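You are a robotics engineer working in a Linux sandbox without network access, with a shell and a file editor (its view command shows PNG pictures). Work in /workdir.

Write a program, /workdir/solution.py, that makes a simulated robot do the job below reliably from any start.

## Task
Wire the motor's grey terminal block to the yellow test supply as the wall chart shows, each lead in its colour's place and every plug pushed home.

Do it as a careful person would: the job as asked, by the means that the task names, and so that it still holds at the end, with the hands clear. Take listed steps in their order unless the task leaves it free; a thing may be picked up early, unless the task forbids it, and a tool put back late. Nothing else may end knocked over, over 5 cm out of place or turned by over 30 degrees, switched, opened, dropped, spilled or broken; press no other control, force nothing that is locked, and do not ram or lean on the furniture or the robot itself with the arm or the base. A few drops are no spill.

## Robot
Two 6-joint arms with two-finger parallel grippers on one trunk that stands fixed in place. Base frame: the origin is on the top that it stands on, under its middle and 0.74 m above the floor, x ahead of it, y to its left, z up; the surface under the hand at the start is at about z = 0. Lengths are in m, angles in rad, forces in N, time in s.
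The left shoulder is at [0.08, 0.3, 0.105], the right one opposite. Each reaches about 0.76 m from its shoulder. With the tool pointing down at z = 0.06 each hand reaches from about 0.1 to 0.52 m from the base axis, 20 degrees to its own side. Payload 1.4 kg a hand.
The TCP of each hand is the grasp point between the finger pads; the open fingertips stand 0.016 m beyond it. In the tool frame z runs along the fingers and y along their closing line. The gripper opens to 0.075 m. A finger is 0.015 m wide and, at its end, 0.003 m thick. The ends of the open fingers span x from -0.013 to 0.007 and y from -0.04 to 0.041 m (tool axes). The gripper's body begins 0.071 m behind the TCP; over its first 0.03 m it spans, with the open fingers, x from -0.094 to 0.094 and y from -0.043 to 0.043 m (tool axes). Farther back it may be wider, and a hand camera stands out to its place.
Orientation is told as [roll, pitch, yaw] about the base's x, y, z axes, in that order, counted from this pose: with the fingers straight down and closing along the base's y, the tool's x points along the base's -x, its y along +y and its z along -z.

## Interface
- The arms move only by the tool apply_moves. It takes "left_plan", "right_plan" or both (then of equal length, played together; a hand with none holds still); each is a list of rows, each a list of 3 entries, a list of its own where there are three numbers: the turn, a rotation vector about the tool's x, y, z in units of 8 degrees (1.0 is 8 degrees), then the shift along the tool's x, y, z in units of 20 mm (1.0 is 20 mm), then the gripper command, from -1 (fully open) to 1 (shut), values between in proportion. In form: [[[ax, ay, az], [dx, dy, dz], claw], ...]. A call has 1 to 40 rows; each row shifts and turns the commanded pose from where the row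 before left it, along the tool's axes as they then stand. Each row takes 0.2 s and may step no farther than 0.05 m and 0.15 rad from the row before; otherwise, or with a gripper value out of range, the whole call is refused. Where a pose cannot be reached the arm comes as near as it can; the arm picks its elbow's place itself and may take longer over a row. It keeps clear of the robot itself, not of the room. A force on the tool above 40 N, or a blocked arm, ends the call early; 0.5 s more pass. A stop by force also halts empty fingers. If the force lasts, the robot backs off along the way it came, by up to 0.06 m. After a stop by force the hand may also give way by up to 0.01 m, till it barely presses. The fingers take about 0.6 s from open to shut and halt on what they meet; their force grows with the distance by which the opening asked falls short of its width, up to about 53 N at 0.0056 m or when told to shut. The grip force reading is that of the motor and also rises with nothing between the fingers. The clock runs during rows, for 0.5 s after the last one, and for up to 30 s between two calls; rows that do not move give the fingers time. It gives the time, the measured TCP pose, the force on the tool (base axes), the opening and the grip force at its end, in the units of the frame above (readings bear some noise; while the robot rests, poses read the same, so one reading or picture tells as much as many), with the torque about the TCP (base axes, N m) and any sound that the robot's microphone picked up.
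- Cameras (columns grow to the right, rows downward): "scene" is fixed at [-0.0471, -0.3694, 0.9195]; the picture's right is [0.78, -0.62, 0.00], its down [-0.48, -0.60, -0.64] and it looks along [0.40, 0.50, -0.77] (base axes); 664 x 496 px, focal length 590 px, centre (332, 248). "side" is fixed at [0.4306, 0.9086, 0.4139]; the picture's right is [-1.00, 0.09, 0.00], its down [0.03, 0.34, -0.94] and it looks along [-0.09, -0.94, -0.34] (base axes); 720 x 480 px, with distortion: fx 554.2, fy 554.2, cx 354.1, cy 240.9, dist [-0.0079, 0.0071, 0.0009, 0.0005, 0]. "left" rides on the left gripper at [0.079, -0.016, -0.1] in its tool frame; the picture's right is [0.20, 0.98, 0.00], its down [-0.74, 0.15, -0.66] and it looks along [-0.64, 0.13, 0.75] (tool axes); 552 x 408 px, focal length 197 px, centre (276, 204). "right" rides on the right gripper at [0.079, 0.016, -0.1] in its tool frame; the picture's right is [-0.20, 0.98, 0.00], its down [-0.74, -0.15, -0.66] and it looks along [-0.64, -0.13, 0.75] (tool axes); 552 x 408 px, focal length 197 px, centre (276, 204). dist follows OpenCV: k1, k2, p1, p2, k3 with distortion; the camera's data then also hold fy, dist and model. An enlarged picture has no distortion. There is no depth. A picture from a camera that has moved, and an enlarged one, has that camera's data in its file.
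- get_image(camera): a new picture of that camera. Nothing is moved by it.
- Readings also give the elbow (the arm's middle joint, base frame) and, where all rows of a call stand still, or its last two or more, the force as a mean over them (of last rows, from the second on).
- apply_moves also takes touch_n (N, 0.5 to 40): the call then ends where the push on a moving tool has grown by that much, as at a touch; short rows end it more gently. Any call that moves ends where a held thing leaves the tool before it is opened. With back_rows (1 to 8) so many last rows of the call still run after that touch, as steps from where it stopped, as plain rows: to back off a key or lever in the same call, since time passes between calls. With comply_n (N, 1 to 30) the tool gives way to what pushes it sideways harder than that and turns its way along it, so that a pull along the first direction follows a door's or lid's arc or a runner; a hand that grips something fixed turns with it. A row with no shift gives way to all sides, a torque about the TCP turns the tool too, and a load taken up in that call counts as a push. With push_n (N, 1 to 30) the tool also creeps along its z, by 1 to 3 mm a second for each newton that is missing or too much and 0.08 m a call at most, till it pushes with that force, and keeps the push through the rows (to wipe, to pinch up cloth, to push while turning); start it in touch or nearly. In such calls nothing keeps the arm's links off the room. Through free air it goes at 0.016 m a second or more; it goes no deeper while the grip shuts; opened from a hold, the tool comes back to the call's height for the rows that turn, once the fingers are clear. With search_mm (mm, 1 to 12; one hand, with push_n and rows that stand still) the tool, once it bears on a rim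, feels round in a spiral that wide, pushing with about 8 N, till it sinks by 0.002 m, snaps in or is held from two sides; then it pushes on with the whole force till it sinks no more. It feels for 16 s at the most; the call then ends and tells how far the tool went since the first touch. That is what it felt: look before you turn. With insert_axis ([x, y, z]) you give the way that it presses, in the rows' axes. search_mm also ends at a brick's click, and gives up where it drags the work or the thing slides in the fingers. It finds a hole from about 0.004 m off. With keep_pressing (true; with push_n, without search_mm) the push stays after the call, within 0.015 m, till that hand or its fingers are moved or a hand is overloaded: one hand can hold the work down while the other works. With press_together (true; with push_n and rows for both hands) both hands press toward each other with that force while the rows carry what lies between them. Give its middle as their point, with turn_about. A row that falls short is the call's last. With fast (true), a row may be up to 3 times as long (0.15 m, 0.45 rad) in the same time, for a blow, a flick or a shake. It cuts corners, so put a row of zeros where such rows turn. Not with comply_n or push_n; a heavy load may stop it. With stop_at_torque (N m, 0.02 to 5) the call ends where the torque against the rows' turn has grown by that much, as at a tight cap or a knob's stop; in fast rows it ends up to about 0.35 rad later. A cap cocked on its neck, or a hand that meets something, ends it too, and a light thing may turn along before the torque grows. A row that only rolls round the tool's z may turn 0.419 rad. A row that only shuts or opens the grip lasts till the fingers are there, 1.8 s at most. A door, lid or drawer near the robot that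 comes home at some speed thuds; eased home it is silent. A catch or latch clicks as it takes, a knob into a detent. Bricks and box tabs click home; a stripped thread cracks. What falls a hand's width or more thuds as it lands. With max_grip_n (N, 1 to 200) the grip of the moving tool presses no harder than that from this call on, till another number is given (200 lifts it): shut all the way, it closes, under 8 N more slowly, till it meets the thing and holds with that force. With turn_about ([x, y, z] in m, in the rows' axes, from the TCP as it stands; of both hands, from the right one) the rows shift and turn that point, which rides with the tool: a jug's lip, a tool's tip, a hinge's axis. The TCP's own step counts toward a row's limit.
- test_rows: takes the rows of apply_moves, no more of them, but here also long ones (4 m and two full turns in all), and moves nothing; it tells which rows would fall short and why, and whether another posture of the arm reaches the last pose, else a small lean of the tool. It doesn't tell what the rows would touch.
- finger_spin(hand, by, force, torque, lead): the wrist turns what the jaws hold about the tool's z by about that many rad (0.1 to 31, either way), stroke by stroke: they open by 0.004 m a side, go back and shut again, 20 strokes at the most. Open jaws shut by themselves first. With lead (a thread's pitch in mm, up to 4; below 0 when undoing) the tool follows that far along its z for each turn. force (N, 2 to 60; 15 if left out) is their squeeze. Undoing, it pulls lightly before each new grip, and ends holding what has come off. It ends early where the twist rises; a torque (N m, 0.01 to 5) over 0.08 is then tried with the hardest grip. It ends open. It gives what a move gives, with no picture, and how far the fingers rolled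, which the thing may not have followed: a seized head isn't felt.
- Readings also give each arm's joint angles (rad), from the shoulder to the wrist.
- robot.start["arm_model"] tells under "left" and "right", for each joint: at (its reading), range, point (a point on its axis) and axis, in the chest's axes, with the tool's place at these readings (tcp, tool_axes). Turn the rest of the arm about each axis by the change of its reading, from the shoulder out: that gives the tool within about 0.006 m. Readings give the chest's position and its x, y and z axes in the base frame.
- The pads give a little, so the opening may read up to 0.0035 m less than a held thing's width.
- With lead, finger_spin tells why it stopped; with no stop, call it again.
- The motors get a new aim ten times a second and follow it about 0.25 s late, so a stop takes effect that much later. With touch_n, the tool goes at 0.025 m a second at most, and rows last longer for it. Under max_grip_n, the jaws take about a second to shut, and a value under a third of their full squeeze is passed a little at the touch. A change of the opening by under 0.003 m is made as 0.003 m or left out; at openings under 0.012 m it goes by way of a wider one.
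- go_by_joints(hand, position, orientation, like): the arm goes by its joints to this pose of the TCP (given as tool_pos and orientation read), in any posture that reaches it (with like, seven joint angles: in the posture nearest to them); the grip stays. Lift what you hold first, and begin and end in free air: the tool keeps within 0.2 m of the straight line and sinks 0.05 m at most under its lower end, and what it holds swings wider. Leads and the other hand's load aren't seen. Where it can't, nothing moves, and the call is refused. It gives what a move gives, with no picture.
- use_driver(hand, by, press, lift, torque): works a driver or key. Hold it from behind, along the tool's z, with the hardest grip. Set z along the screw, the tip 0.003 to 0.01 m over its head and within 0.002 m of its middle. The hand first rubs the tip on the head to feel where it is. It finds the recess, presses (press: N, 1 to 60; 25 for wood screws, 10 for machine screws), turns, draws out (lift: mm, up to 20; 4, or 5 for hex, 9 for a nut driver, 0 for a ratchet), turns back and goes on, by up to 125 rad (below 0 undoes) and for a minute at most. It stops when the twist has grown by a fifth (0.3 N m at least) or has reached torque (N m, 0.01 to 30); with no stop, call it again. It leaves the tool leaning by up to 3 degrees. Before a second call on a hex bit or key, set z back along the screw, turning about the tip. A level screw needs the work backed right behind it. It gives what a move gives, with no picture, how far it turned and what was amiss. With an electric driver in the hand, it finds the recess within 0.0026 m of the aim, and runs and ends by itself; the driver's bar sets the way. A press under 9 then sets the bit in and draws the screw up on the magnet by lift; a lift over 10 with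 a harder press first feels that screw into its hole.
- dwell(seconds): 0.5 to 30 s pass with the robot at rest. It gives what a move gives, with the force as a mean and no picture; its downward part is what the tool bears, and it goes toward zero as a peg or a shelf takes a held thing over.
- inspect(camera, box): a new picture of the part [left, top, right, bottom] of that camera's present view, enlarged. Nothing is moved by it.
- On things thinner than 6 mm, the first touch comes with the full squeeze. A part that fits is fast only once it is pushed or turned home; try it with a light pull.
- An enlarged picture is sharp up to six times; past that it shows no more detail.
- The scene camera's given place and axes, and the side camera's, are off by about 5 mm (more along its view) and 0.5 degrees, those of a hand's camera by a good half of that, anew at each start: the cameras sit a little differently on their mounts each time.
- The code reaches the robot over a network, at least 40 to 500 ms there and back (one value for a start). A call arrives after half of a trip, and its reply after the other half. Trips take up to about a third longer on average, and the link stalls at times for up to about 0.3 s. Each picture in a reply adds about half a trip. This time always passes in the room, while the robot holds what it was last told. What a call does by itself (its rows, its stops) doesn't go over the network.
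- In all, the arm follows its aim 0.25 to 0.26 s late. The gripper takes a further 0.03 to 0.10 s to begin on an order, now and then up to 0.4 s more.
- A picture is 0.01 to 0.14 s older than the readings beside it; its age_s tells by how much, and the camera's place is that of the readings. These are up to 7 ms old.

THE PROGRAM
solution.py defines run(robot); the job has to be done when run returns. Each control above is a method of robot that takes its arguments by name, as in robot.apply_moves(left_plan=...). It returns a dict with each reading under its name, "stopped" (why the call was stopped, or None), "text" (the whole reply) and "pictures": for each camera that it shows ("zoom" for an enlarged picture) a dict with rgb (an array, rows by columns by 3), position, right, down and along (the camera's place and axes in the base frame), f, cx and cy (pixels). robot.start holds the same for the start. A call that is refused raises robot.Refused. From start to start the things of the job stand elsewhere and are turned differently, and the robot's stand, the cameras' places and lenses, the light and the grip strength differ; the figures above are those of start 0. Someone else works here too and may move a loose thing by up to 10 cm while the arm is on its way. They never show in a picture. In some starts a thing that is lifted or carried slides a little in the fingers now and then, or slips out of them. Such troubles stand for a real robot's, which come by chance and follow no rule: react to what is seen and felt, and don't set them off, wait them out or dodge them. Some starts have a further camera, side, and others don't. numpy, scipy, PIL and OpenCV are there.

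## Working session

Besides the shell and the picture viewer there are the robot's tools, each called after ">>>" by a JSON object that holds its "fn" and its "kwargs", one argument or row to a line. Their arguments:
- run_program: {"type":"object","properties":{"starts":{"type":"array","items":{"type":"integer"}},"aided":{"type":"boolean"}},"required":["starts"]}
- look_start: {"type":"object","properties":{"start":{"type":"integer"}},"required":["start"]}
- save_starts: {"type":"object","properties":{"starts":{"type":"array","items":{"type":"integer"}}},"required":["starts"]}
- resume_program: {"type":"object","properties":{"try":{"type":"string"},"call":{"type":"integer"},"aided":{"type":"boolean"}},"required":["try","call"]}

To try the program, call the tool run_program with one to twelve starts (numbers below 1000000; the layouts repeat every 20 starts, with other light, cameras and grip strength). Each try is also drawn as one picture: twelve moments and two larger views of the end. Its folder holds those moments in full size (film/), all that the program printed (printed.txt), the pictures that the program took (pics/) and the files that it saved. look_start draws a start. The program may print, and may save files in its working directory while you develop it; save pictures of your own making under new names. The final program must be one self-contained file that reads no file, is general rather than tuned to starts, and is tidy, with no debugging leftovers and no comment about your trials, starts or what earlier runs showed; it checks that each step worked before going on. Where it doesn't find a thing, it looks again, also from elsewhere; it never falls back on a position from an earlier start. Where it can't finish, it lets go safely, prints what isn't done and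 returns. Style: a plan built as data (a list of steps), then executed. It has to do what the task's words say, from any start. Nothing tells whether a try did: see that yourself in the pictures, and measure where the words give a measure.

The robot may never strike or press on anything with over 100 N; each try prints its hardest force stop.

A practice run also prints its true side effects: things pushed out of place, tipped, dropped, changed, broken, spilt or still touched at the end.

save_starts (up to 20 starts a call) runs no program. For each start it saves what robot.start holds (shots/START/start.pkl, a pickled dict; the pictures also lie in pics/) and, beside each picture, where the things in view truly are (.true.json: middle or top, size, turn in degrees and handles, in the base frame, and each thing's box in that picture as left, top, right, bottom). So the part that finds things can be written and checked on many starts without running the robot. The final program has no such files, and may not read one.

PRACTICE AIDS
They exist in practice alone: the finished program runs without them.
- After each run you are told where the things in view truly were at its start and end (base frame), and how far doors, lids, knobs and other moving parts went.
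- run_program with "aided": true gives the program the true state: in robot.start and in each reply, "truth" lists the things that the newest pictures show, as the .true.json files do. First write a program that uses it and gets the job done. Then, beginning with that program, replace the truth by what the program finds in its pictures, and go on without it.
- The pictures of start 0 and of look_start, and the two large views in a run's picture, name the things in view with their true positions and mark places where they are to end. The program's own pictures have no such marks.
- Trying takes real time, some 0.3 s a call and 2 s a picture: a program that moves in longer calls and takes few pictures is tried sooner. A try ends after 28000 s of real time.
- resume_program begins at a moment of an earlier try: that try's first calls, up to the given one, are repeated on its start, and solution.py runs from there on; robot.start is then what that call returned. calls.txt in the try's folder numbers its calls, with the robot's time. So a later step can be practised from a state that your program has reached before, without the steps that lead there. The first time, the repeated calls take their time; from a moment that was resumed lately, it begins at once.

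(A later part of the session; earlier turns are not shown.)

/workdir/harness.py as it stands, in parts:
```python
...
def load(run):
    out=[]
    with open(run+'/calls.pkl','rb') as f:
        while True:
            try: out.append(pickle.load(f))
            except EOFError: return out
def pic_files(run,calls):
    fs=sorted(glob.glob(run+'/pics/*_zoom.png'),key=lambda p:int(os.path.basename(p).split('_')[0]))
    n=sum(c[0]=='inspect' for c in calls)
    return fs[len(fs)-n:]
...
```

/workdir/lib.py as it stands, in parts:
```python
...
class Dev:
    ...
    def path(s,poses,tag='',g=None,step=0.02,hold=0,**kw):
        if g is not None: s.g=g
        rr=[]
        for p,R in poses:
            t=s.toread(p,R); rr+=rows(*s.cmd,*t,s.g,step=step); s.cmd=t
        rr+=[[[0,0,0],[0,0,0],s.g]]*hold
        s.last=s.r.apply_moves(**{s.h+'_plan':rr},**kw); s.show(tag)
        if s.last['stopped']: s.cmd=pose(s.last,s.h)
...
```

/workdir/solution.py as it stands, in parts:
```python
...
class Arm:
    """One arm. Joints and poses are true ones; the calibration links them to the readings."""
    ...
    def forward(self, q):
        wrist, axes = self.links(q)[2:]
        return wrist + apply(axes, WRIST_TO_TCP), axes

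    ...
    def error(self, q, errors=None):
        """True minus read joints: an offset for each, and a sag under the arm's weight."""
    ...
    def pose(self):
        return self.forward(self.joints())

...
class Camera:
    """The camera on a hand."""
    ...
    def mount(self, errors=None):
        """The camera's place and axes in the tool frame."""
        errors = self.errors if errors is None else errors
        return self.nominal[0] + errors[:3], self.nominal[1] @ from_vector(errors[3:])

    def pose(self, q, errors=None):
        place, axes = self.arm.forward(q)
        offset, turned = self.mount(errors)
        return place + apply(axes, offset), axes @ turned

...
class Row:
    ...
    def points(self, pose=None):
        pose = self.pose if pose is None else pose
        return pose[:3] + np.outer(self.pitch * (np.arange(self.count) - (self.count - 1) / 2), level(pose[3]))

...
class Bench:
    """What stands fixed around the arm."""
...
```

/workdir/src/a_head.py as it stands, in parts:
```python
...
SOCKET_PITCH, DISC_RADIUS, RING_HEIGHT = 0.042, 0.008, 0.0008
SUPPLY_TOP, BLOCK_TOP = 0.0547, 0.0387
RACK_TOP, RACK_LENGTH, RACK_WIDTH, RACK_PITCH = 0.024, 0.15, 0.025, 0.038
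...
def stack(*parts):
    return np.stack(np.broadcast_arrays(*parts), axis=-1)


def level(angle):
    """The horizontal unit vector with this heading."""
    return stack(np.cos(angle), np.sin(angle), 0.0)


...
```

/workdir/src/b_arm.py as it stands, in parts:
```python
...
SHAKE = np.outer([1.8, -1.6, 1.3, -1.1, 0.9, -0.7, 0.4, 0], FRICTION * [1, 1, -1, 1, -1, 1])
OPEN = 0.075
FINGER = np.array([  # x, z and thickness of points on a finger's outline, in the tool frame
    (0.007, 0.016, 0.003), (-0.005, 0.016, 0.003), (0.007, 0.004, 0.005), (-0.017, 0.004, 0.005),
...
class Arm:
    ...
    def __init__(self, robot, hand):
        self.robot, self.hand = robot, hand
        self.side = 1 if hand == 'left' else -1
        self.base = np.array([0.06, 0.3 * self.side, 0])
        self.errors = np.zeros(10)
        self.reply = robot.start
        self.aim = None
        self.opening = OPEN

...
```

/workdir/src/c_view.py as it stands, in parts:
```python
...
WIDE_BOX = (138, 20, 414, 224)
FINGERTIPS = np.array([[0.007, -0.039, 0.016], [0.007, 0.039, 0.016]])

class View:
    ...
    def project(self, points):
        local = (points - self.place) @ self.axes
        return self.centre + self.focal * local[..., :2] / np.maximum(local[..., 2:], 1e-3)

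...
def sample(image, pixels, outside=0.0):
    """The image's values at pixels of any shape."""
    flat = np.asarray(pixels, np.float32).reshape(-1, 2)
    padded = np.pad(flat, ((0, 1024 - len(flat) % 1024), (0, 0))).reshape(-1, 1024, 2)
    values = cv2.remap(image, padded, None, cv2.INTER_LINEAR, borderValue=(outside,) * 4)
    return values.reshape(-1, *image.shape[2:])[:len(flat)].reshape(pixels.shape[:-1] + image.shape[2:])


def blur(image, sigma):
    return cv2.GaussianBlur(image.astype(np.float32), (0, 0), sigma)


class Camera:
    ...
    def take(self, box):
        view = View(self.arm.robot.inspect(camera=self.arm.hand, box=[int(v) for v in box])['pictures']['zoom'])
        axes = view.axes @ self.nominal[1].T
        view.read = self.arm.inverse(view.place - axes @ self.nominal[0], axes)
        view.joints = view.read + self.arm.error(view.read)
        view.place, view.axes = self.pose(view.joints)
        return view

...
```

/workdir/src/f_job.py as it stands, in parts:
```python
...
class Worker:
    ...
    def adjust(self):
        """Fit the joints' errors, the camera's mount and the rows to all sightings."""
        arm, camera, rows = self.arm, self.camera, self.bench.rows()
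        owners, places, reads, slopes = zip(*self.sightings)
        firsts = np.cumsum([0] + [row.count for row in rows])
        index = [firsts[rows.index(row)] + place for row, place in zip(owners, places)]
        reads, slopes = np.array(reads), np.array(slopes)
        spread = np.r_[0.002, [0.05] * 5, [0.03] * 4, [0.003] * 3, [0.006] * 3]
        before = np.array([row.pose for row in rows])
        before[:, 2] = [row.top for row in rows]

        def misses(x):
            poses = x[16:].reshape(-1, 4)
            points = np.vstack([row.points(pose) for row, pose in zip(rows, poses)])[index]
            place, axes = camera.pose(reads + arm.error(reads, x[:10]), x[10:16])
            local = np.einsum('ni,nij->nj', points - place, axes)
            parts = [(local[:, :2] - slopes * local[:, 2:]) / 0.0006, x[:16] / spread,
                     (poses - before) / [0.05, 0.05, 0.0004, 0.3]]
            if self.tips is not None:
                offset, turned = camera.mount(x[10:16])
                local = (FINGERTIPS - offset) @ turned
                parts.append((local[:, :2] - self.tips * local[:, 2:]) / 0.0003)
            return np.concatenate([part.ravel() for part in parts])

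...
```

>>> {"fn": "run_program", "kwargs": {
  "starts": [20,22,23,25,26,27,28,29],
  "aided": true
}}

```text
start 20: the program ran to its end; ended at 167 s after 108 calls; force stops 0; side effects: none; picture: runs/016_start20/film.png
truly, at the start (base frame, m): black lead middle [0.14, 0.167, 0.002]; black plug middle [0.145, 0.347, 0.006], turned 152.0 degrees; black plug middle [0.154, -0.049, 0.006], turned 72.0 degrees; green lead middle [0.156, 0.215, 0.011]; green plug middle [0.22, 0.353, 0.006], turned 112.0 degrees; green plug middle [0.106, 0.017, 0.007], turned 41.0 degrees; brown lead middle [0.244, 0.049, 0.006]; brown plug middle [0.189, 0.211, 0.007], turned -120.0 degrees; brown plug middle [0.185, -0.084, 0.007], turned 36.0 degrees; blue lead middle [0.246, 0.197, 0.005]; blue plug middle [0.298, 0.318, 0.007], turned 35.0 degrees; blue plug middle [0.084, 0.096, 0.007], turned 65.0 degrees; inlet filter middle [0.365, -0.3, 0.014], turned -90.0 degrees; valve diaphragm middle [0.3, -0.325, 0.007], turned 90.0 degrees; valve plunger middle [0.287, -0.26, 0.019], turned 90.0 degrees; valve plunger middle [0.245, -0.26, 0.019], turned 90.0 degrees
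truly, at the end (base frame, m): black lead middle [0.14, 0.167, 0.002]; black plug middle [0.145, 0.347, 0.006], turned 152.0 degrees; black plug middle [0.154, -0.049, 0.006], turned 72.0 degrees; green lead middle [0.156, 0.216, 0.011]; green plug middle [0.22, 0.353, 0.006], turned 112.0 degrees; green plug middle [0.106, 0.017, 0.007], turned 42.0 degrees; brown lead middle [0.244, 0.049, 0.005]; brown plug middle [0.189, 0.211, 0.007], turned -121.0 degrees; brown plug middle [0.185, -0.084, 0.007], turned 36.0 degrees; blue lead middle [0.245, 0.198, 0.005]; blue plug middle [0.298, 0.318, 0.008], turned 35.0 degrees; blue plug middle [0.084, 0.096, 0.007], turned 65.0 degrees; valve diaphragm middle [0.24, -0.325, 0.007], turned 90.0 degrees; valve diaphragm middle [0.18, -0.325, 0.007], turned 90.0 degrees; valve diaphragm middle [0.3, -0.325, 0.007], turned 90.0 degrees; valve plunger middle [0.245, -0.26, 0.019], turned 90.0 degrees

start 22: the program ran to its end; ended at 162 s after 95 calls; force stops 0; side effects: none; picture: runs/016_start22/film.png
truly, at the start (base frame, m): black lead middle [0.234, 0.564, 0.013]; black plug middle [0.345, 0.678, 0.005], turned -35.0 degrees; black plug middle [0.121, 0.501, 0.006], turned 162.0 degrees; green lead middle [0.182, 0.269, 0.004]; green plug middle [0.173, 0.446, 0.007], turned -115.0 degrees; green plug middle [0.33, 0.179, 0.007], turned 131.0 degrees; brown lead middle [0.261, 0.475, 0.009]; brown plug middle [0.265, 0.684, 0.007], turned -95.0 degrees; brown plug middle [0.262, 0.294, 0.01], turned -88.0 degrees; blue lead middle [0.182, 0.321, 0.003]; blue plug middle [0.173, 0.533, 0.005], turned -6.0 degrees; blue plug middle [0.163, 0.133, 0.006], turned -43.0 degrees; valve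 plunger middle [0.337, 0.09, 0.019], turned 90.0 degrees; valve leaflet middle [0.594, -0.135, 0.133], turned -90.0 degrees; inlet filter middle [0.415, 0.05, 0.014], turned -90.0 degrees; valve diaphragm middle [0.35, 0.025, 0.007], turned 90.0 degrees
truly, at the end (base frame, m): black lead middle [0.234, 0.564, 0.013]; black plug middle [0.345, 0.678, 0.005], turned -35.0 degrees; black plug middle [0.121, 0.501, 0.006], turned 162.0 degrees; green lead middle [0.182, 0.269, 0.004]; green plug middle [0.173, 0.446, 0.007], turned -115.0 degrees; green plug middle [0.33, 0.179, 0.007], turned 131.0 degrees; brown lead middle [0.261, 0.475, 0.009]; brown plug middle [0.265, 0.684, 0.007], turned -95.0 degrees; brown plug middle [0.262, 0.294, 0.01], turned -88.0 degrees; blue lead middle [0.182, 0.321, 0.003]; blue plug middle [0.173, 0.533, 0.005], turned -6.0 degrees; blue plug middle [0.163, 0.133, 0.006], turned -43.0 degrees; valve plunger middle [0.337, 0.09, 0.019], turned 90.0 degrees; inlet filter middle [0.415, 0.05, 0.014], turned -90.0 degrees; valve diaphragm middle [0.23, 0.025, 0.007], turned 90.0 degrees; valve leaflet middle [0.594, -0.135, 0.133], turned -90.0 degrees

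start 23: the program ran to its end; ended at 174 s after 106 calls; force stops 0; side effects: none; picture: runs/016_start23/film.png
truly, at the start (base frame, m): black lead middle [0.188, 0.205, 0.006]; black plug middle [0.165, 0.301, 0.009], turned 120.0 degrees; black plug middle [0.36, 0.137, 0.007], turned 177.0 degrees; green lead middle [0.196, 0.158, 0.01]; green plug middle [0.139, 0.372, 0.007], turned -63.0 degrees; green plug middle [0.249, -0.016, 0.009], turned -77.0 degrees; brown lead middle [0.241, 0.298, 0.009]; brown plug middle [0.267, 0.494, 0.007], turned -172.0 degrees; brown plug middle [0.263, 0.101, 0.006], turned -150.0 degrees; blue lead middle [0.352, 0.306, 0.004]; blue plug middle [0.318, 0.485, 0.006], turned 23.0 degrees; blue plug middle [0.318, 0.098, 0.006], turned 47.0 degrees; valve diaphragm middle [0.35, -0.175, 0.007], turned 90.0 degrees; inlet filter middle [0.415, -0.15, 0.014], turned -90.0 degrees; valve leaflet middle [0.594, -0.335, 0.133], turned -90.0 degrees; valve diaphragm middle [0.29, -0.175, 0.007], turned 90.0 degrees
truly, at the end (base frame, m): black lead middle [0.188, 0.205, 0.006]; black plug middle [0.165, 0.301, 0.009], turned 120.0 degrees; black plug middle [0.36, 0.137, 0.007], turned 177.0 degrees; green lead middle [0.196, 0.158, 0.01]; green plug middle [0.139, 0.372, 0.007], turned -62.0 degrees; green plug middle [0.248, -0.017, 0.009], turned -81.0 degrees; brown lead middle [0.241, 0.298, 0.009]; brown plug middle [0.267, 0.494, 0.007], turned -172.0 degrees; brown plug middle [0.263, 0.101, 0.006], turned -150.0 degrees; blue lead middle [0.352, 0.306, 0.004]; blue plug middle [0.318, 0.485, 0.006], turned 23.0 degrees; blue plug middle [0.318, 0.098, 0.006], turned 47.0 degrees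; valve plunger middle [0.253, -0.11, 0.019], turned 90.0 degrees; valve plunger middle [0.295, -0.11, 0.019], turned 90.0 degrees; valve plunger middle [0.337, -0.11, 0.019], turned 90.0 degrees; valve diaphragm middle [0.23, -0.175, 0.007], turned 90.0 degrees

start 25: the program ran to its end; ended at 184 s after 109 calls; force stops 0; side effects: none; picture: runs/016_start25/film.png
truly, at the start (base frame, m): black lead middle [0.177, 0.062, 0.02]; black plug middle [0.173, 0.186, 0.007], turned -134.0 degrees; black plug middle [0.231, -0.027, 0.008], turned -17.0 degrees; green lead middle [0.259, 0.239, 0.006]; green plug middle [0.147, 0.323, 0.007], turned 6.0 degrees; green plug middle [0.421, 0.272, 0.007], turned 173.0 degrees; brown lead middle [0.209, -0.001, 0.017]; brown plug middle [0.104, 0.152, 0.007], turned -87.0 degrees; brown plug middle [0.187, -0.105, 0.007], turned -21.0 degrees; blue lead middle [0.219, 0.26, 0.003]; blue plug middle [0.123, 0.434, 0.006], turned -128.0 degrees; blue plug middle [0.357, 0.107, 0.007], turned -161.0 degrees; valve diaphragm middle [0.35, -0.175, 0.007], turned 90.0 degrees; inlet filter middle [0.415, -0.15, 0.014], turned -90.0 degrees; valve leaflet middle [0.594, -0.335, 0.133], turned -90.0 degrees; valve diaphragm middle [0.29, -0.175, 0.007], turned 90.0 degrees
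truly, at the end (base frame, m): black lead middle [0.177, 0.062, 0.02]; black plug middle [0.173, 0.186, 0.007], turned -134.0 degrees; black plug middle [0.231, -0.027, 0.008], turned -17.0 degrees; green lead middle [0.258, 0.239, 0.006]; green plug middle [0.147, 0.323, 0.007], turned 6.0 degrees; green plug middle [0.421, 0.272, 0.007], turned 173.0 degrees; brown lead middle [0.209, -0.001, 0.017]; brown plug middle [0.104, 0.152, 0.007], turned -87.0 degrees; brown plug middle [0.187, -0.105, 0.007], turned -21.0 degrees; blue lead middle [0.219, 0.261, 0.003]; blue plug middle [0.123, 0.434, 0.006], turned -128.0 degrees; blue plug middle [0.357, 0.107, 0.007], turned -161.0 degrees; valve plunger middle [0.253, -0.11, 0.019], turned 90.0 degrees; valve plunger middle [0.295, -0.11, 0.019], turned 90.0 degrees; valve plunger middle [0.337, -0.11, 0.019], turned 90.0 degrees; valve diaphragm middle [0.23, -0.175, 0.007], turned 90.0 degrees

start 26: the program ran to its end; ended at 159 s after 102 calls; force stops 0; side effects: none; picture: runs/016_start26/film.png
truly, at the start (base frame, m): black lead middle [0.191, 0.507, 0.009]; black plug middle [0.1, 0.57, 0.007], turned 100.0 degrees; black plug middle [0.209, 0.326, 0.008], turned 76.0 degrees; green lead middle [0.179, 0.406, 0.018]; green plug middle [0.172, 0.603, 0.006], turned -109.0 degrees; green plug middle [0.183, 0.274, 0.006], turned -167.0 degrees; brown lead middle [0.239, 0.487, 0.01]; brown plug middle [0.264, 0.69, 0.007], turned -138.0 degrees; brown plug middle [0.265, 0.302, 0.006], turned -153.0 degrees; blue lead middle [0.326, 0.478, 0.01]; blue plug middle [0.314, 0.681, 0.007], turned -8.0 degrees; blue plug middle [0.308, 0.292, 0.007], turned -45.0 degrees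; valve plunger middle [0.337, 0.09, 0.019], turned 90.0 degrees; valve leaflet middle [0.594, -0.135, 0.133], turned -90.0 degrees; valve plunger middle [0.295, 0.09, 0.019], turned 90.0 degrees; inlet filter middle [0.415, 0.05, 0.014], turned -90.0 degrees
truly, at the end (base frame, m): black lead middle [0.191, 0.507, 0.009]; black plug middle [0.1, 0.57, 0.007], turned 100.0 degrees; black plug middle [0.209, 0.326, 0.008], turned 76.0 degrees; green lead middle [0.179, 0.406, 0.018]; green plug middle [0.172, 0.603, 0.006], turned -109.0 degrees; green plug middle [0.183, 0.274, 0.006], turned -167.0 degrees; brown lead middle [0.239, 0.487, 0.01]; brown plug middle [0.264, 0.69, 0.007], turned -138.0 degrees; brown plug middle [0.265, 0.302, 0.006], turned -153.0 degrees; blue lead middle [0.326, 0.478, 0.01]; blue plug middle [0.314, 0.681, 0.007], turned -8.0 degrees; blue plug middle [0.308, 0.292, 0.007], turned -45.0 degrees; valve plunger middle [0.253, 0.09, 0.019], turned 90.0 degrees; valve plunger middle [0.295, 0.09, 0.019], turned 90.0 degrees; valve diaphragm middle [0.23, 0.025, 0.007], turned 90.0 degrees; valve plunger middle [0.337, 0.09, 0.019], turned 90.0 degrees

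start 27: the program ran to its end; ended at 154 s after 106 calls; force stops 0; side effects: none; picture: runs/016_start27/film.png
truly, at the start (base frame, m): black lead middle [0.139, 0.14, 0.01]; black plug middle [0.151, 0.332, 0.007], turned 1.0 degrees; black plug middle [0.139, -0.05, 0.006], turned -165.0 degrees; green lead middle [0.189, 0.125, 0.012]; green plug middle [0.187, 0.33, 0.007], turned -21.0 degrees; green plug middle [0.176, -0.052, 0.008], turned -115.0 degrees; brown lead middle [0.223, 0.019, 0.011]; brown plug middle [0.204, 0.208, 0.009], turned 80.0 degrees; brown plug middle [0.253, -0.187, 0.008], turned 179.0 degrees; blue lead middle [0.233, 0.182, 0.013]; blue plug middle [0.296, 0.334, 0.006], turned 66.0 degrees; blue plug middle [0.131, 0.004, 0.006], turned 6.0 degrees; inlet filter middle [0.365, -0.3, 0.014], turned -90.0 degrees; valve plunger middle [0.287, -0.26, 0.019], turned 90.0 degrees; valve diaphragm middle [0.3, -0.325, 0.007], turned 90.0 degrees; valve plunger middle [0.245, -0.26, 0.019], turned 90.0 degrees
truly, at the end (base frame, m): black lead middle [0.139, 0.14, 0.01]; black plug middle [0.151, 0.332, 0.007], turned 1.0 degrees; black plug middle [0.139, -0.05, 0.006], turned -165.0 degrees; green lead middle [0.189, 0.125, 0.012]; green plug middle [0.187, 0.33, 0.007], turned -21.0 degrees; green plug middle [0.176, -0.052, 0.008], turned -115.0 degrees; brown lead middle [0.223, 0.019, 0.011]; brown plug middle [0.204, 0.208, 0.009], turned 80.0 degrees; brown plug middle [0.253, -0.187, 0.009], turned 179.0 degrees; blue lead middle [0.233, 0.182, 0.013]; blue plug middle [0.296, 0.334, 0.006], turned 66.0 degrees; blue plug middle [0.131, 0.005, 0.006], turned 6.0 degrees; valve diaphragm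 middle [0.24, -0.325, 0.007], turned 90.0 degrees; valve diaphragm middle [0.18, -0.325, 0.007], turned 90.0 degrees; valve diaphragm middle [0.3, -0.325, 0.007], turned 90.0 degrees; valve plunger middle [0.245, -0.26, 0.019], turned 90.0 degrees

start 28: the program ran to its end; ended at 172 s after 106 calls; force stops 0; side effects: none; picture: runs/016_start28/film.png
truly, at the start (base frame, m): black lead middle [0.186, 0.211, 0.01]; black plug middle [0.202, 0.392, 0.007], turned 102.0 degrees; black plug middle [0.188, 0.004, 0.005], turned -172.0 degrees; green lead middle [0.203, 0.217, 0.011]; green plug middle [0.231, 0.396, 0.007], turned 169.0 degrees; green plug middle [0.236, 0.007, 0.007], turned 130.0 degrees; brown lead middle [0.266, 0.06, 0.012]; brown plug middle [0.241, 0.255, 0.006], turned -94.0 degrees; brown plug middle [0.222, -0.036, 0.007], turned -85.0 degrees; blue lead middle [0.243, 0.076, 0.009]; blue plug middle [0.151, 0.268, 0.007], turned -62.0 degrees; blue plug middle [0.269, -0.117, 0.008], turned 63.0 degrees; inlet filter middle [0.415, -0.25, 0.014], turned -90.0 degrees; valve diaphragm middle [0.35, -0.275, 0.007], turned 90.0 degrees; valve plunger middle [0.337, -0.21, 0.019], turned 90.0 degrees; valve diaphragm middle [0.29, -0.275, 0.007], turned 90.0 degrees
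truly, at the end (base frame, m): black lead middle [0.186, 0.211, 0.01]; black plug middle [0.201, 0.393, 0.007], turned 102.0 degrees; black plug middle [0.188, 0.004, 0.006], turned -172.0 degrees; green lead middle [0.203, 0.217, 0.011]; green plug middle [0.231, 0.396, 0.007], turned 169.0 degrees; green plug middle [0.236, 0.007, 0.007], turned 129.0 degrees; brown lead middle [0.266, 0.06, 0.012]; brown plug middle [0.241, 0.255, 0.006], turned -94.0 degrees; brown plug middle [0.222, -0.036, 0.007], turned -85.0 degrees; blue lead middle [0.243, 0.076, 0.009]; blue plug middle [0.151, 0.268, 0.007], turned -62.0 degrees; valve diaphragm middle [0.23, -0.275, 0.007], turned 90.0 degrees; valve diaphragm middle [0.29, -0.275, 0.007], turned 90.0 degrees; valve diaphragm middle [0.35, -0.275, 0.007], turned 90.0 degrees; valve plunger middle [0.253, -0.21, 0.019], turned 90.0 degrees; valve plunger middle [0.295, -0.21, 0.019], turned 90.0 degrees

start 29: the program ran to its end; ended at 177 s after 106 calls; force stops 0; side effects: none; picture: runs/016_start29/film.png
truly, at the start (base frame, m): black lead middle [0.183, 0.182, 0.004]; black plug middle [0.158, 0.355, 0.007], turned 28.0 degrees; black plug middle [0.194, 0.006, 0.006], turned 160.0 degrees; green lead middle [0.246, 0.226, 0.011]; green plug middle [0.199, 0.38, 0.007], turned 10.0 degrees; green plug middle [0.166, 0.075, 0.009], turned -31.0 degrees; brown lead middle [0.198, 0.128, 0.004]; brown plug middle [0.15, 0.302, 0.006], turned -142.0 degrees; brown plug middle [0.15, -0.038, 0.007], turned 19.0 degrees; blue lead middle [0.296, 0.01, 0.01]; blue plug middle [0.374, 0.179, 0.006], turned 137.0 degrees; blue plug middle [0.237, -0.148, 0.005], turned -113.0 degrees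; inlet filter middle [0.415, -0.25, 0.014], turned -90.0 degrees; valve diaphragm middle [0.35, -0.275, 0.007], turned 90.0 degrees; valve plunger middle [0.337, -0.21, 0.019], turned 90.0 degrees; valve diaphragm middle [0.29, -0.275, 0.007], turned 90.0 degrees
truly, at the end (base frame, m): black lead middle [0.181, 0.183, 0.004]; black plug middle [0.159, 0.355, 0.007], turned 29.0 degrees; black plug middle [0.194, 0.006, 0.007], turned 160.0 degrees; green lead middle [0.246, 0.226, 0.011]; green plug middle [0.199, 0.38, 0.007], turned 10.0 degrees; green plug middle [0.165, 0.075, 0.01], turned -32.0 degrees; brown lead middle [0.198, 0.128, 0.004]; brown plug middle [0.15, 0.302, 0.006], turned -142.0 degrees; brown plug middle [0.15, -0.038, 0.007], turned 19.0 degrees; blue lead middle [0.296, 0.01, 0.01]; blue plug middle [0.374, 0.179, 0.006], turned 137.0 degrees; blue plug middle [0.237, -0.148, 0.005], turned -113.0 degrees; valve diaphragm middle [0.23, -0.275, 0.007], turned 90.0 degrees; valve diaphragm middle [0.29, -0.275, 0.007], turned 90.0 degrees; valve diaphragm middle [0.35, -0.275, 0.007], turned 90.0 degrees; valve plunger middle [0.253, -0.21, 0.019], turned 90.0 degrees
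```

```bash
cd /workdir; for d in $(ls -d runs/016_*); do echo $d; tail -n +4 $d/dev.txt | grep -v touch | cut -c1-170; done
```

```text
runs/016_start20
[32 t49 p15] 30 0.00018545334361374198 [ 0.      0.1494  0.7885  1.5266  2.4562 -4.6729] [ 0.0154 -0.0167  0.0258 -0.0025] [-0.0004 -0.0001  0.0046 -0.0052 -0.0048 -0.000
[32 t49 p15] 9 0.39785037999999995
runs/016_start22
[30 t53 p14] 37 0.000257485568384592 [-0.      0.1197  0.0402  2.6172  1.4166 -1.2222] [0.0143 0.0154 0.0844 0.0496] [-0.0057  0.002   0.0076 -0.0059 -0.0016 -0.005 ] [ 0
[30 t53 p14] 8 0.44267002999999994
runs/016_start23
[30 t48 p14] 44 0.0002003926526327124 [-0.     -0.3156  0.4326 -1.019  -0.6852  3.1423] [ 0.0099  0.0003  0.0455 -0.0022] [ 0.0048  0.0001 -0.0016 -0.0037 -0.0137 -0.003 
[30 t48 p14] 9 0.43380395000000016
runs/016_start25
[30 t47 p14] 36 0.00023483709109877772 [0.     0.5873 0.0544 2.6771 2.9374 0.9582] [-0.0225  0.0014  0.0377  0.0318] [ 0.0025 -0.0017  0.0026 -0.0069  0.0006 -0.0024] [ 0
[30 t47 p14] 10 0.42327892999999994
runs/016_start26
[30 t49 p14] 44 0.00026627883264169344 [-0.     -0.9421  0.651  -0.2352  2.0261 -0.3596] [0.0511 0.0261 0.0895 0.0634] [-0.0036  0.0004  0.0015  0.0005  0.0037 -0.0009] [
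[30 t49 p14] 9 0.37594151899999995
runs/016_start27
[30 t43 p14] 54 0.0002250863912371683 [ 0.      0.2798 -0.2585 -0.5646  0.6015 -2.6027] [ 0.0045 -0.0118  0.0608  0.0275] [ 0.0058  0.0028  0.0006 -0.0065 -0.0026  0.0007
[30 t43 p14] 9 0.39054294
runs/016_start28
[30 t48 p14] 45 0.0003959178172346675 [ 0.     -0.4406  1.1912 -1.7212  0.0101 -0.6665] [ 0.0218 -0.0515  0.0596  0.0074] [-0.0026  0.0004  0.003  -0.0099 -0.0087  0.0013
[30 t48 p14] 9 0.3751403299999998
runs/016_start29
[30 t47 p14] 33 0.00040342979285045225 [-0.      0.3571  0.6715  4.6956  1.0389  2.139 ] [ 0.0323 -0.016   0.0752 -0.0012] [ 0.0009  0.0013  0.001  -0.0045 -0.0071 -0.000
[30 t47 p14] 9 0.43492674900000017
```

```bash
cd /workdir && cat > t3.py <<'EOF'
import harness, numpy as np, pickle, glob, sys
from solution import *
runs=sorted(glob.glob('runs/01[567]_*'),key=lambda r:r[-2:])
class R_: pass
def fit(run,usetips,tip,top,usetouch=None,sag0=np.zeros(4),sagsd=0.03):
    S,touches,nom=pickle.load(open(run+'/cal.pkl','rb')); out,ae,ce,sp,bp,tips=pickle.load(open(run+'/data.pkl','rb'))
    r=R_(); r.start=harness.load(run)[0][2]; arm=Arm(r,'left'); cam=Camera(arm); b=Bench(arm)
    idx=[k+3*o for o,k,_,_ in S]; reads=np.array([s[2] for s in S]); sl=np.array([s[3] for s in S])
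    spread=np.r_[0.002,[0.05]*5,[sagsd]*4,[0.003]*3,[0.006]*3]; x0=np.r_[np.zeros(6),sag0,np.zeros(6)]
    FT=np.array([[tip[0],-tip[1],tip[2]],tip])
    def m(x):
        P=np.vstack([b.supply.points(x[16:20]),b.block.points(x[20:24])])[idx]
        pl,ax=cam.pose(reads+arm.error(reads,x[:10]),x[10:16]); l=np.einsum('ni,nij->nj',P-pl,ax)
        parts=[((l[:,:2]-sl*l[:,2:])/0.0005).ravel(),(x[:16]-x0)/spread,[(x[18]-top[0])/top[2],(x[22]-top[1])/top[2]]]
        if usetips:
            o,t=cam.mount(x[10:16]); l=(FT-o)@t; parts.append(((l[:,:2]-tips*l[:,2:])/0.0003).ravel())
        return np.concatenate(parts)
    x=least_squares(m,np.r_[ae,ce,sp,bp],loss='soft_l1',f_scale=2,x_scale=0.01).x
    o,t=cam.mount(x[10:16]); ry=np.c_[tips,[1,1]]@t.T; tp=o+ry*((np.array([-tip[1],tip[1]])-o[1])/ry[:,1])[:,None]
    tz=[]
    for k,(p,rd) in enumerate(touches):
        z=arm.forward(rd+arm.error(rd,x[:10]))[0][2]; tz.append(z-(0 if p[2]==0 else x[18] if p[2]>0.046 else x[22]))
    return x,tp,np.array(tz),np.sqrt(np.mean(m(x)[:sl.size]**2))*.5
if __name__=='__main__':
  for ut,top in ((0,(.0547,.0387,.003)),(1,(.0547,.0387,.003))):
    A=[]
    for run in runs:
        x,tp,tz,rms=fit(run,ut,[.007,.039,.016],top); A.append(np.r_[x[:16],x[18],x[22],tp.mean(0),tp[1]-tp[0]])
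        print(run[-2:],'rms %.2f'%rms,'sag',x[6:10].round(3),'cam',(x[10:13]*1e3).round(1),'tops',(x[[18,22]]*1e3).round(1),'tip',(tp.mean(0)*1e3).round(1),'touch',(tz*1e3).round(1))
    print(np.mean(A,0),'\n',np.std(A,0))
EOF
python3 t3.py
```

```text
20 rms 0.36 sag [ 0.013 -0.022  0.014 -0.008] cam [-0.4  0.1  3.6] tops [54.  37.7] tip [ 7.6  0.  14.2] touch [13.9 15.2 16.9 17.6]
21 rms 0.44 sag [ 0.037 -0.011 -0.014  0.003] cam [-6.2 -2.   2.8] tops [50.9 34.7] tip [ 4.5 -0.  11. ] touch [12.1 12.9  9.7 12.1]
22 rms 0.36 sag [ 0.03  -0.001  0.051 -0.018] cam [-7.8  2.5  3. ] tops [56.9 42.7] tip [ 5.2  0.  12. ] touch [12.2 16.5]
23 rms 0.45 sag [ 0.018  0.005  0.03  -0.006] cam [ 3.9 -1.8 -3.2] tops [51.5 36.5] tip [ 8.1 -0.  11.9] touch [14.5 14.6 12.  16.2]
24 rms 0.57 sag [ 0.022 -0.005  0.005 -0.004] cam [-0.2 -0.4 -1.6] tops [50.5 35.5] tip [ 5.6  0.  11.5] touch [12.8 13.  10.2 12.7]
25 rms 0.47 sag [ 0.005  0.006 -0.003  0.023] cam [-0.6 -1.8 -2.4] tops [55.8 39.2] tip [ 4.8  0.  11.8] touch [13.5 13.9 16.6 15.3]
26 rms 0.29 sag [0.054 0.019 0.057 0.02 ] cam [-5.5  1.3 -2.4] tops [53.4 38.3] tip [ 5.  -0.  12.9] touch [12.3 12.7 12.9]
27 rms 0.43 sag [0.009 0.012 0.041 0.028] cam [ 5.1  1.9 -0.7] tops [54.  38.8] tip [ 6.8 -0.  14.2] touch [15.1 16.1 15.6 18.1]
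28 rms 0.62 sag [ 0.02  -0.044 -0.012 -0.003] cam [-5.8 -1.1 -1.6] tops [50.5 34.7] tip [ 5.7  0.  10.4] touch [13.5 14.3 10.2 14.9]
29 rms 0.52 sag [ 0.045  0.002  0.077 -0.009] cam [ 0.3 -1.2 -0.9] tops [53.3 39. ] tip [ 8.6 -0.  10.8] touch [14.2 13.1 13.9 15.2]
[-0.      0.0046  0.0084  0.0146  0.0149 -0.0042  0.0252 -0.0038  0.0246  0.0026 -0.0017 -0.0002 -0.0003  0.0006 -0.0013 -0.0008  0.0531  0.0377  0.0062 -0.      0.0121
 -0.0018  0.078   0.0027] 
 [0.     0.0057 0.0088 0.0353 0.0222 0.0377 0.0151 0.0173 0.0298 0.0149 0.0042 0.0016 0.0024 0.0041 0.0028 0.0024 0.0021 0.0023 0.0014 0.     0.0013 0.003  0.     0.0046]
20 rms 0.36 sag [ 0.013 -0.022  0.024 -0.001] cam [-0.4 -0.   4.6] tops [53.8 37.3] tip [ 7.6 -0.  15. ] touch [14.1 15.5 16.9 17.6]
21 rms 0.52 sag [ 0.024 -0.035  0.049  0.091] cam [-4.2 -1.4  6.9] tops [47.  31.1] tip [ 5.4  0.  14.9] touch [15.1 16.   8.8 11. ]
22 rms 0.49 sag [0.024 0.014 0.102 0.07 ] cam [-6.   2.   7.4] tops [54.1 39.2] tip [ 6.3 -0.  15.7] touch [15.1 15.8]
23 rms 0.46 sag [0.004 0.002 0.043 0.011] cam [ 4.9  0.3 -1.5] tops [50.1 35.1] tip [ 7.4  0.  15. ] touch [15.7 15.8 11.6 15.7]
24 rms 0.61 sag [0.    0.005 0.051 0.061] cam [ 1.9 -0.1  3. ] tops [45.8 31.2] tip [ 6.6 -0.  15.6] touch [16.2 16.3  8.9 11. ]
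25 rms 0.64 sag [-0.022  0.002  0.038  0.042] cam [ 2.3 -1.7  2.7] tops [53.5 36.5] tip [ 6.3 -0.  16.3] touch [16.2 17.1 16.3 15. ]
26 rms 0.36 sag [0.05  0.032 0.108 0.111] cam [-4.   0.3  1.7] tops [50.1 34.4] tip [ 6.1 -0.  16.1] touch [15.6 12.  12. ]
27 rms 0.43 sag [ 0.004 -0.005  0.062  0.047] cam [5.8 2.8 0.6] tops [53.3 38. ] tip [ 6.7  0.  16. ] touch [15.9 17.  15.7 18.1]
28 rms 0.74 sag [ 0.014 -0.047  0.058  0.041] cam [-3.   0.4  3. ] tops [48.8 33.4] tip [ 6.5  0.  15.4] touch [15.8 16.6 10.8 15.1]
29 rms 0.57 sag [ 0.034 -0.006  0.075  0.008] cam [1.3 1.1 1. ] tops [51.6 37.4] tip [ 7.8  0.  14.4] touch [15.3 14.1 13.3 14.7]
[ 0.      0.0064  0.0102  0.0083  0.0154 -0.0018  0.0145 -0.0059  0.061   0.0482 -0.0002  0.0004  0.0029 -0.0052 -0.0046 -0.001   0.0508  0.0354  0.0067 -0.      0.0154
 -0.0005  0.078   0.0006] 
 [0.     0.0075 0.008  0.0353 0.022  0.0391 0.0188 0.0221 0.0257 0.0346 0.0038 0.0013 0.0026 0.0028 0.0052 0.0023 0.0028 0.0027 0.0007 0.     0.0006 0.0011 0.     0.0014]
```

```bash
cd /workdir && cat > t4.py <<'EOF'
from t3 import *
for tip,top,sd in (([.007,.039,.0135],(.055,.040,.0003),0.015),([.007,.039,.0135],(.055,.0395,.0003),0.03),([.007,.039,.0135],(.055,.040,.0003),0.005),([.007,.039,.015],(.055,.040,.0003),0.015)):
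    A=[];T=[];Rm=[]
    for run in runs:
        x,tp,tz,rms=fit(run,1,tip,top,sag0=np.array([.02,0,.03,.01]),sagsd=sd); A.append(np.r_[x[6:16],x[18],x[22]]); Rm.append(rms)
        if len(tz)==4: T.append(tz*1e3)
    print(tip,top,sd,'rms',np.mean(Rm).round(3),'touch',np.mean(T,0).round(1),np.std(T,0).round(1)); print('   ',np.mean(A,0),'\n   ',np.std(A,0))
EOF
python3 t4.py
```

```text
[0.007, 0.039, 0.0135] (0.055, 0.04, 0.0003) 0.015 rms 0.539 touch [14.1 14.3 15.6 17.3] [0.6 0.8 1.3 1.4]
    [ 0.0263 -0.0012  0.043   0.0104 -0.0006  0.0004  0.0008 -0.0031 -0.0044 -0.0011  0.0549  0.0399] 
    [0.0134 0.0068 0.0102 0.0068 0.0036 0.0013 0.0026 0.0031 0.0048 0.002  0.0003 0.0002]
[0.007, 0.039, 0.0135] (0.055, 0.0395, 0.0003) 0.03 rms 0.523 touch [14.1 14.4 15.4 17.1] [0.8 0.9 1.4 1.3]
    [ 0.0303 -0.0074  0.0577  0.0215 -0.0007  0.0004  0.0009 -0.0024 -0.0043 -0.001   0.0548  0.0395] 
    [0.0184 0.0236 0.022  0.0223 0.0036 0.0013 0.0026 0.003  0.0048 0.0019 0.0003 0.0002]
[0.007, 0.039, 0.0135] (0.055, 0.04, 0.0003) 0.005 rms 0.561 touch [14.1 14.4 15.6 17.2] [0.4 0.5 1.3 1.4]
    [ 0.0219 -0.0001  0.0319  0.0095 -0.0006  0.0004  0.0008 -0.0035 -0.0046 -0.0011  0.0549  0.0399] 
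    [0.0049 0.0007 0.0015 0.001  0.0036 0.0013 0.0026 0.0032 0.0046 0.0021 0.0003 0.0002]
[0.007, 0.039, 0.015] (0.055, 0.04, 0.0003) 0.015 rms 0.559 touch [14.5 14.8 15.9 17.5] [0.7 0.8 1.4 1.4]
    [ 0.0232 -0.0016  0.0488  0.0128 -0.0003  0.0004  0.0017 -0.0046 -0.0045 -0.0011  0.0549  0.0399] 
    [0.0142 0.007  0.01   0.0069 0.0037 0.0013 0.0025 0.003  0.0048 0.0022 0.0003 0.0002]
```

```bash
cd /workdir && sed -i 's/SUPPLY_TOP, BLOCK_TOP = 0.0547, 0.0387/SUPPLY_TOP, BLOCK_TOP = 0.055, 0.040/' src/a_head.py && sed -i 's/0.039, 0.016\]/0.039, 0.014]/g' src/c_view.py && python3 - <<'EOF'
p='/workdir/src/b_arm.py'; s=open(p).read()
s=s.replace("self.errors = np.zeros(10)","self.errors = USUAL_ERRORS").replace("OPEN = 0.075\n","USUAL_ERRORS = np.r_[np.zeros(6), 0.02, 0, 0.03, 0.01]\nOPEN = 0.075\n")
open(p,'w').write(s)
p='/workdir/src/f_job.py'; s=open(p).read()
s=s.replace("[0.03] * 4","[0.01] * 4").replace("x[:16] / spread,","(x[:16] - usual) / spread,").replace("        before = np.array([row.pose for row in rows])\n","        usual = np.r_[USUAL_ERRORS, np.zeros(6)]\n        before = np.array([row.pose for row in rows])\n")
open(p,'w').write(s)
EOF
cat src/{a_head,b_arm,c_view,e_bench,f_job,z_data}.py > solution.py
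cat > ds.py <<'EOF'
"""offline data set: views with recalibrated poses"""
import harness, numpy as np, pickle, glob, cv2, os
from solution import *
import t3
runs=sorted(glob.glob('runs/01[567]_*'),key=lambda r:r[-2:])
class R_: pass
class Set:
    def __init__(s,run):
        s.run=run; calls=harness.load(run); s.files=harness.pic_files(run,calls); s.pics=[c[2]['pictures']['zoom'] for c in calls if c[0]=='inspect']
        s.out=pickle.load(open(run+'/data.pkl','rb'))[0]
        if not os.path.exists(run+'/x.npy'): np.save(run+'/x.npy',t3.fit(run,1,[.007,.039,.014],(.055,.040,.0003),sag0=np.array([.02,0,.03,.01]),sagsd=0.01)[0])
        x=np.load(run+'/x.npy'); r=R_(); r.start=calls[0][2]; s.arm=Arm(r,'left'); s.cam=Camera(s.arm); s.bench=Bench(s.arm)
        s.arm.errors=x[:10]; s.cam.errors=x[10:16]; s.bench.supply.pose=x[16:20]; s.bench.block.pose=x[20:24]
        s.survey=[o[1] for o in s.out if o[0]=='survey']; s.close={}
        for o in s.out:
            if o[0]!='survey': s.close.setdefault(tuple(o[0]['centre']),[o[0],[]])[1].append(o[1])
        s.close=list(s.close.values()); s.calib=list(range(s.survey[0]-12,s.survey[0]))
    def view(s,i):
        class Rob:
            def inspect(_,**k): return {'pictures':{'zoom':dict(s.pics[i],rgb=cv2.imread(s.files[i])[...,::-1].copy())}}
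        s.arm.robot=Rob(); return s.cam.take((0,0,1,1))
def tile(ims,cols,out='v/a.png',scale=1):
    ims=[cv2.resize(i,None,fx=scale,fy=scale,interpolation=cv2.INTER_AREA) for i in ims]
    h=max(i.shape[0] for i in ims); w=max(i.shape[1] for i in ims); W=np.zeros((h*((len(ims)+cols-1)//cols),w*cols,3),np.uint8)
    for k,i in enumerate(ims): W[k//cols*h:k//cols*h+i.shape[0],k%cols*w:k%cols*w+i.shape[1]]=i
    cv2.imwrite(out,W[...,::-1])
if __name__=='__main__':
    ims=[]
    for run in runs:
        d=Set(run); row=[d.view(ix[0]).rgb[40:-40,110:-110] for t,ix in d.close]
        ims+=row+[np.zeros_like(row[0])]*(8-len(row))
    tile(ims,8,scale=0.5)
EOF
python3 ds.py
```

```text
(no output)
```

View /workdir/v/a.png

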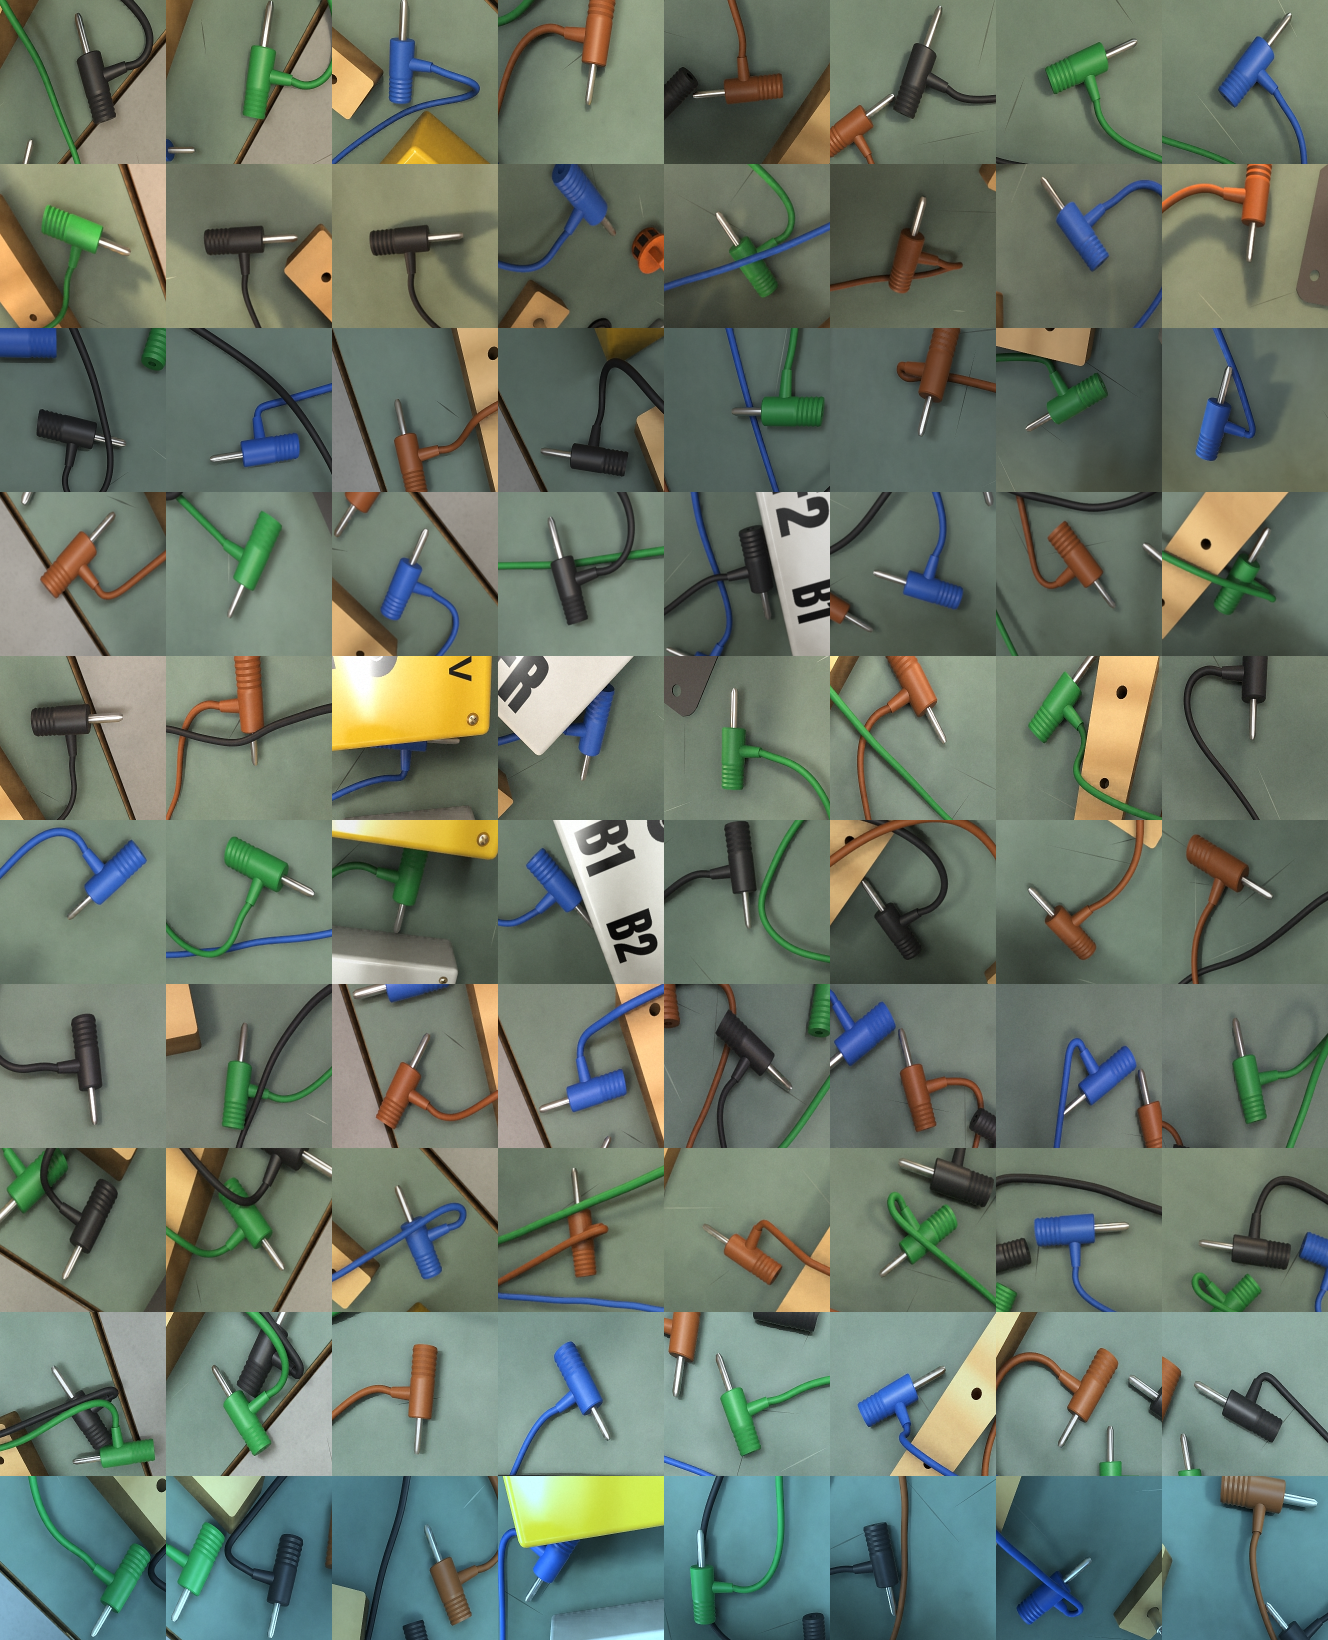

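```bash
cd /workdir && cat > t5.py <<'EOF'
from ds import *
def chroma(rgb):
    l=np.log(blur(rgb,0.8)+6); return np.stack([l[...,1]-l[...,0],l[...,1]-l[...,2]],-1), l.mean(-1)
ims=[]; tot=0
for run in runs:
    d=Set(run); ref=np.median(np.concatenate([chroma(d.view(i).rgb)[0][::4,::4].reshape(-1,2) for i in d.survey]),0)
    blk=[]
    for i in d.calib:
        v=d.view(i); P=(d.bench.block.points()[:,None]+0.013*level(np.arange(8)*np.pi/4)).reshape(-1,3); px=v.project(P); ok=(px>5).all(1)&(px[:,0]<545)&(px[:,1]<270)
        c,l=chroma(v.rgb); blk.append(sample(c,px[ok]))
    white=np.median(np.concatenate(blk),0)
    C=np.concatenate([chroma(d.view(i).rgb)[0].reshape(-1,2) for t,ix in d.close for i in ix])-ref
    print(run[-2:],ref,white,ref-white)
    H=np.histogram2d(C[:,1],C[:,0],bins=300,range=[[-1.5,1.5],[-1.5,1.5]])[0]; tot=tot+H
    ims.append(H)
out=[]
for H in ims+[tot/10]:
    im=np.repeat(np.uint8(np.clip(np.log1p(H)*45,0,255))[...,None],3,2)
    for k in range(0,300,50): im[k,:,0]=120; im[:,k,0]=120
    out.append(im)
tile(out,4,scale=1.3)
EOF
python3 t5.py
```

```text
20 [0.0144 0.149 ] [-0.0133  0.0624] [0.0277 0.0866]
21 [0.002  0.1758] [-0.0645  0.082 ] [0.0664 0.0938]
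22 [0.0796 0.077 ] [ 0.0248 -0.015 ] [0.0548 0.092 ]
23 [0.1113 0.1005] [0.0042 0.0091] [0.1071 0.0914]
24 [0.0681 0.1361] [-0.0162  0.0319] [0.0843 0.1042]
25 [0.1181 0.128 ] [0.0051 0.0343] [0.113  0.0936]
26 [0.0579 0.0912] [-0.0348  0.0012] [0.0927 0.09  ]
27 [0.0448 0.1572] [0.0013 0.0513] [0.0435 0.1059]
28 [0.1672 0.0653] [ 0.0586 -0.0181] [0.1086 0.0834]
29 [ 0.4205 -0.0699] [ 0.3011 -0.0847] [0.1194 0.0148]
```

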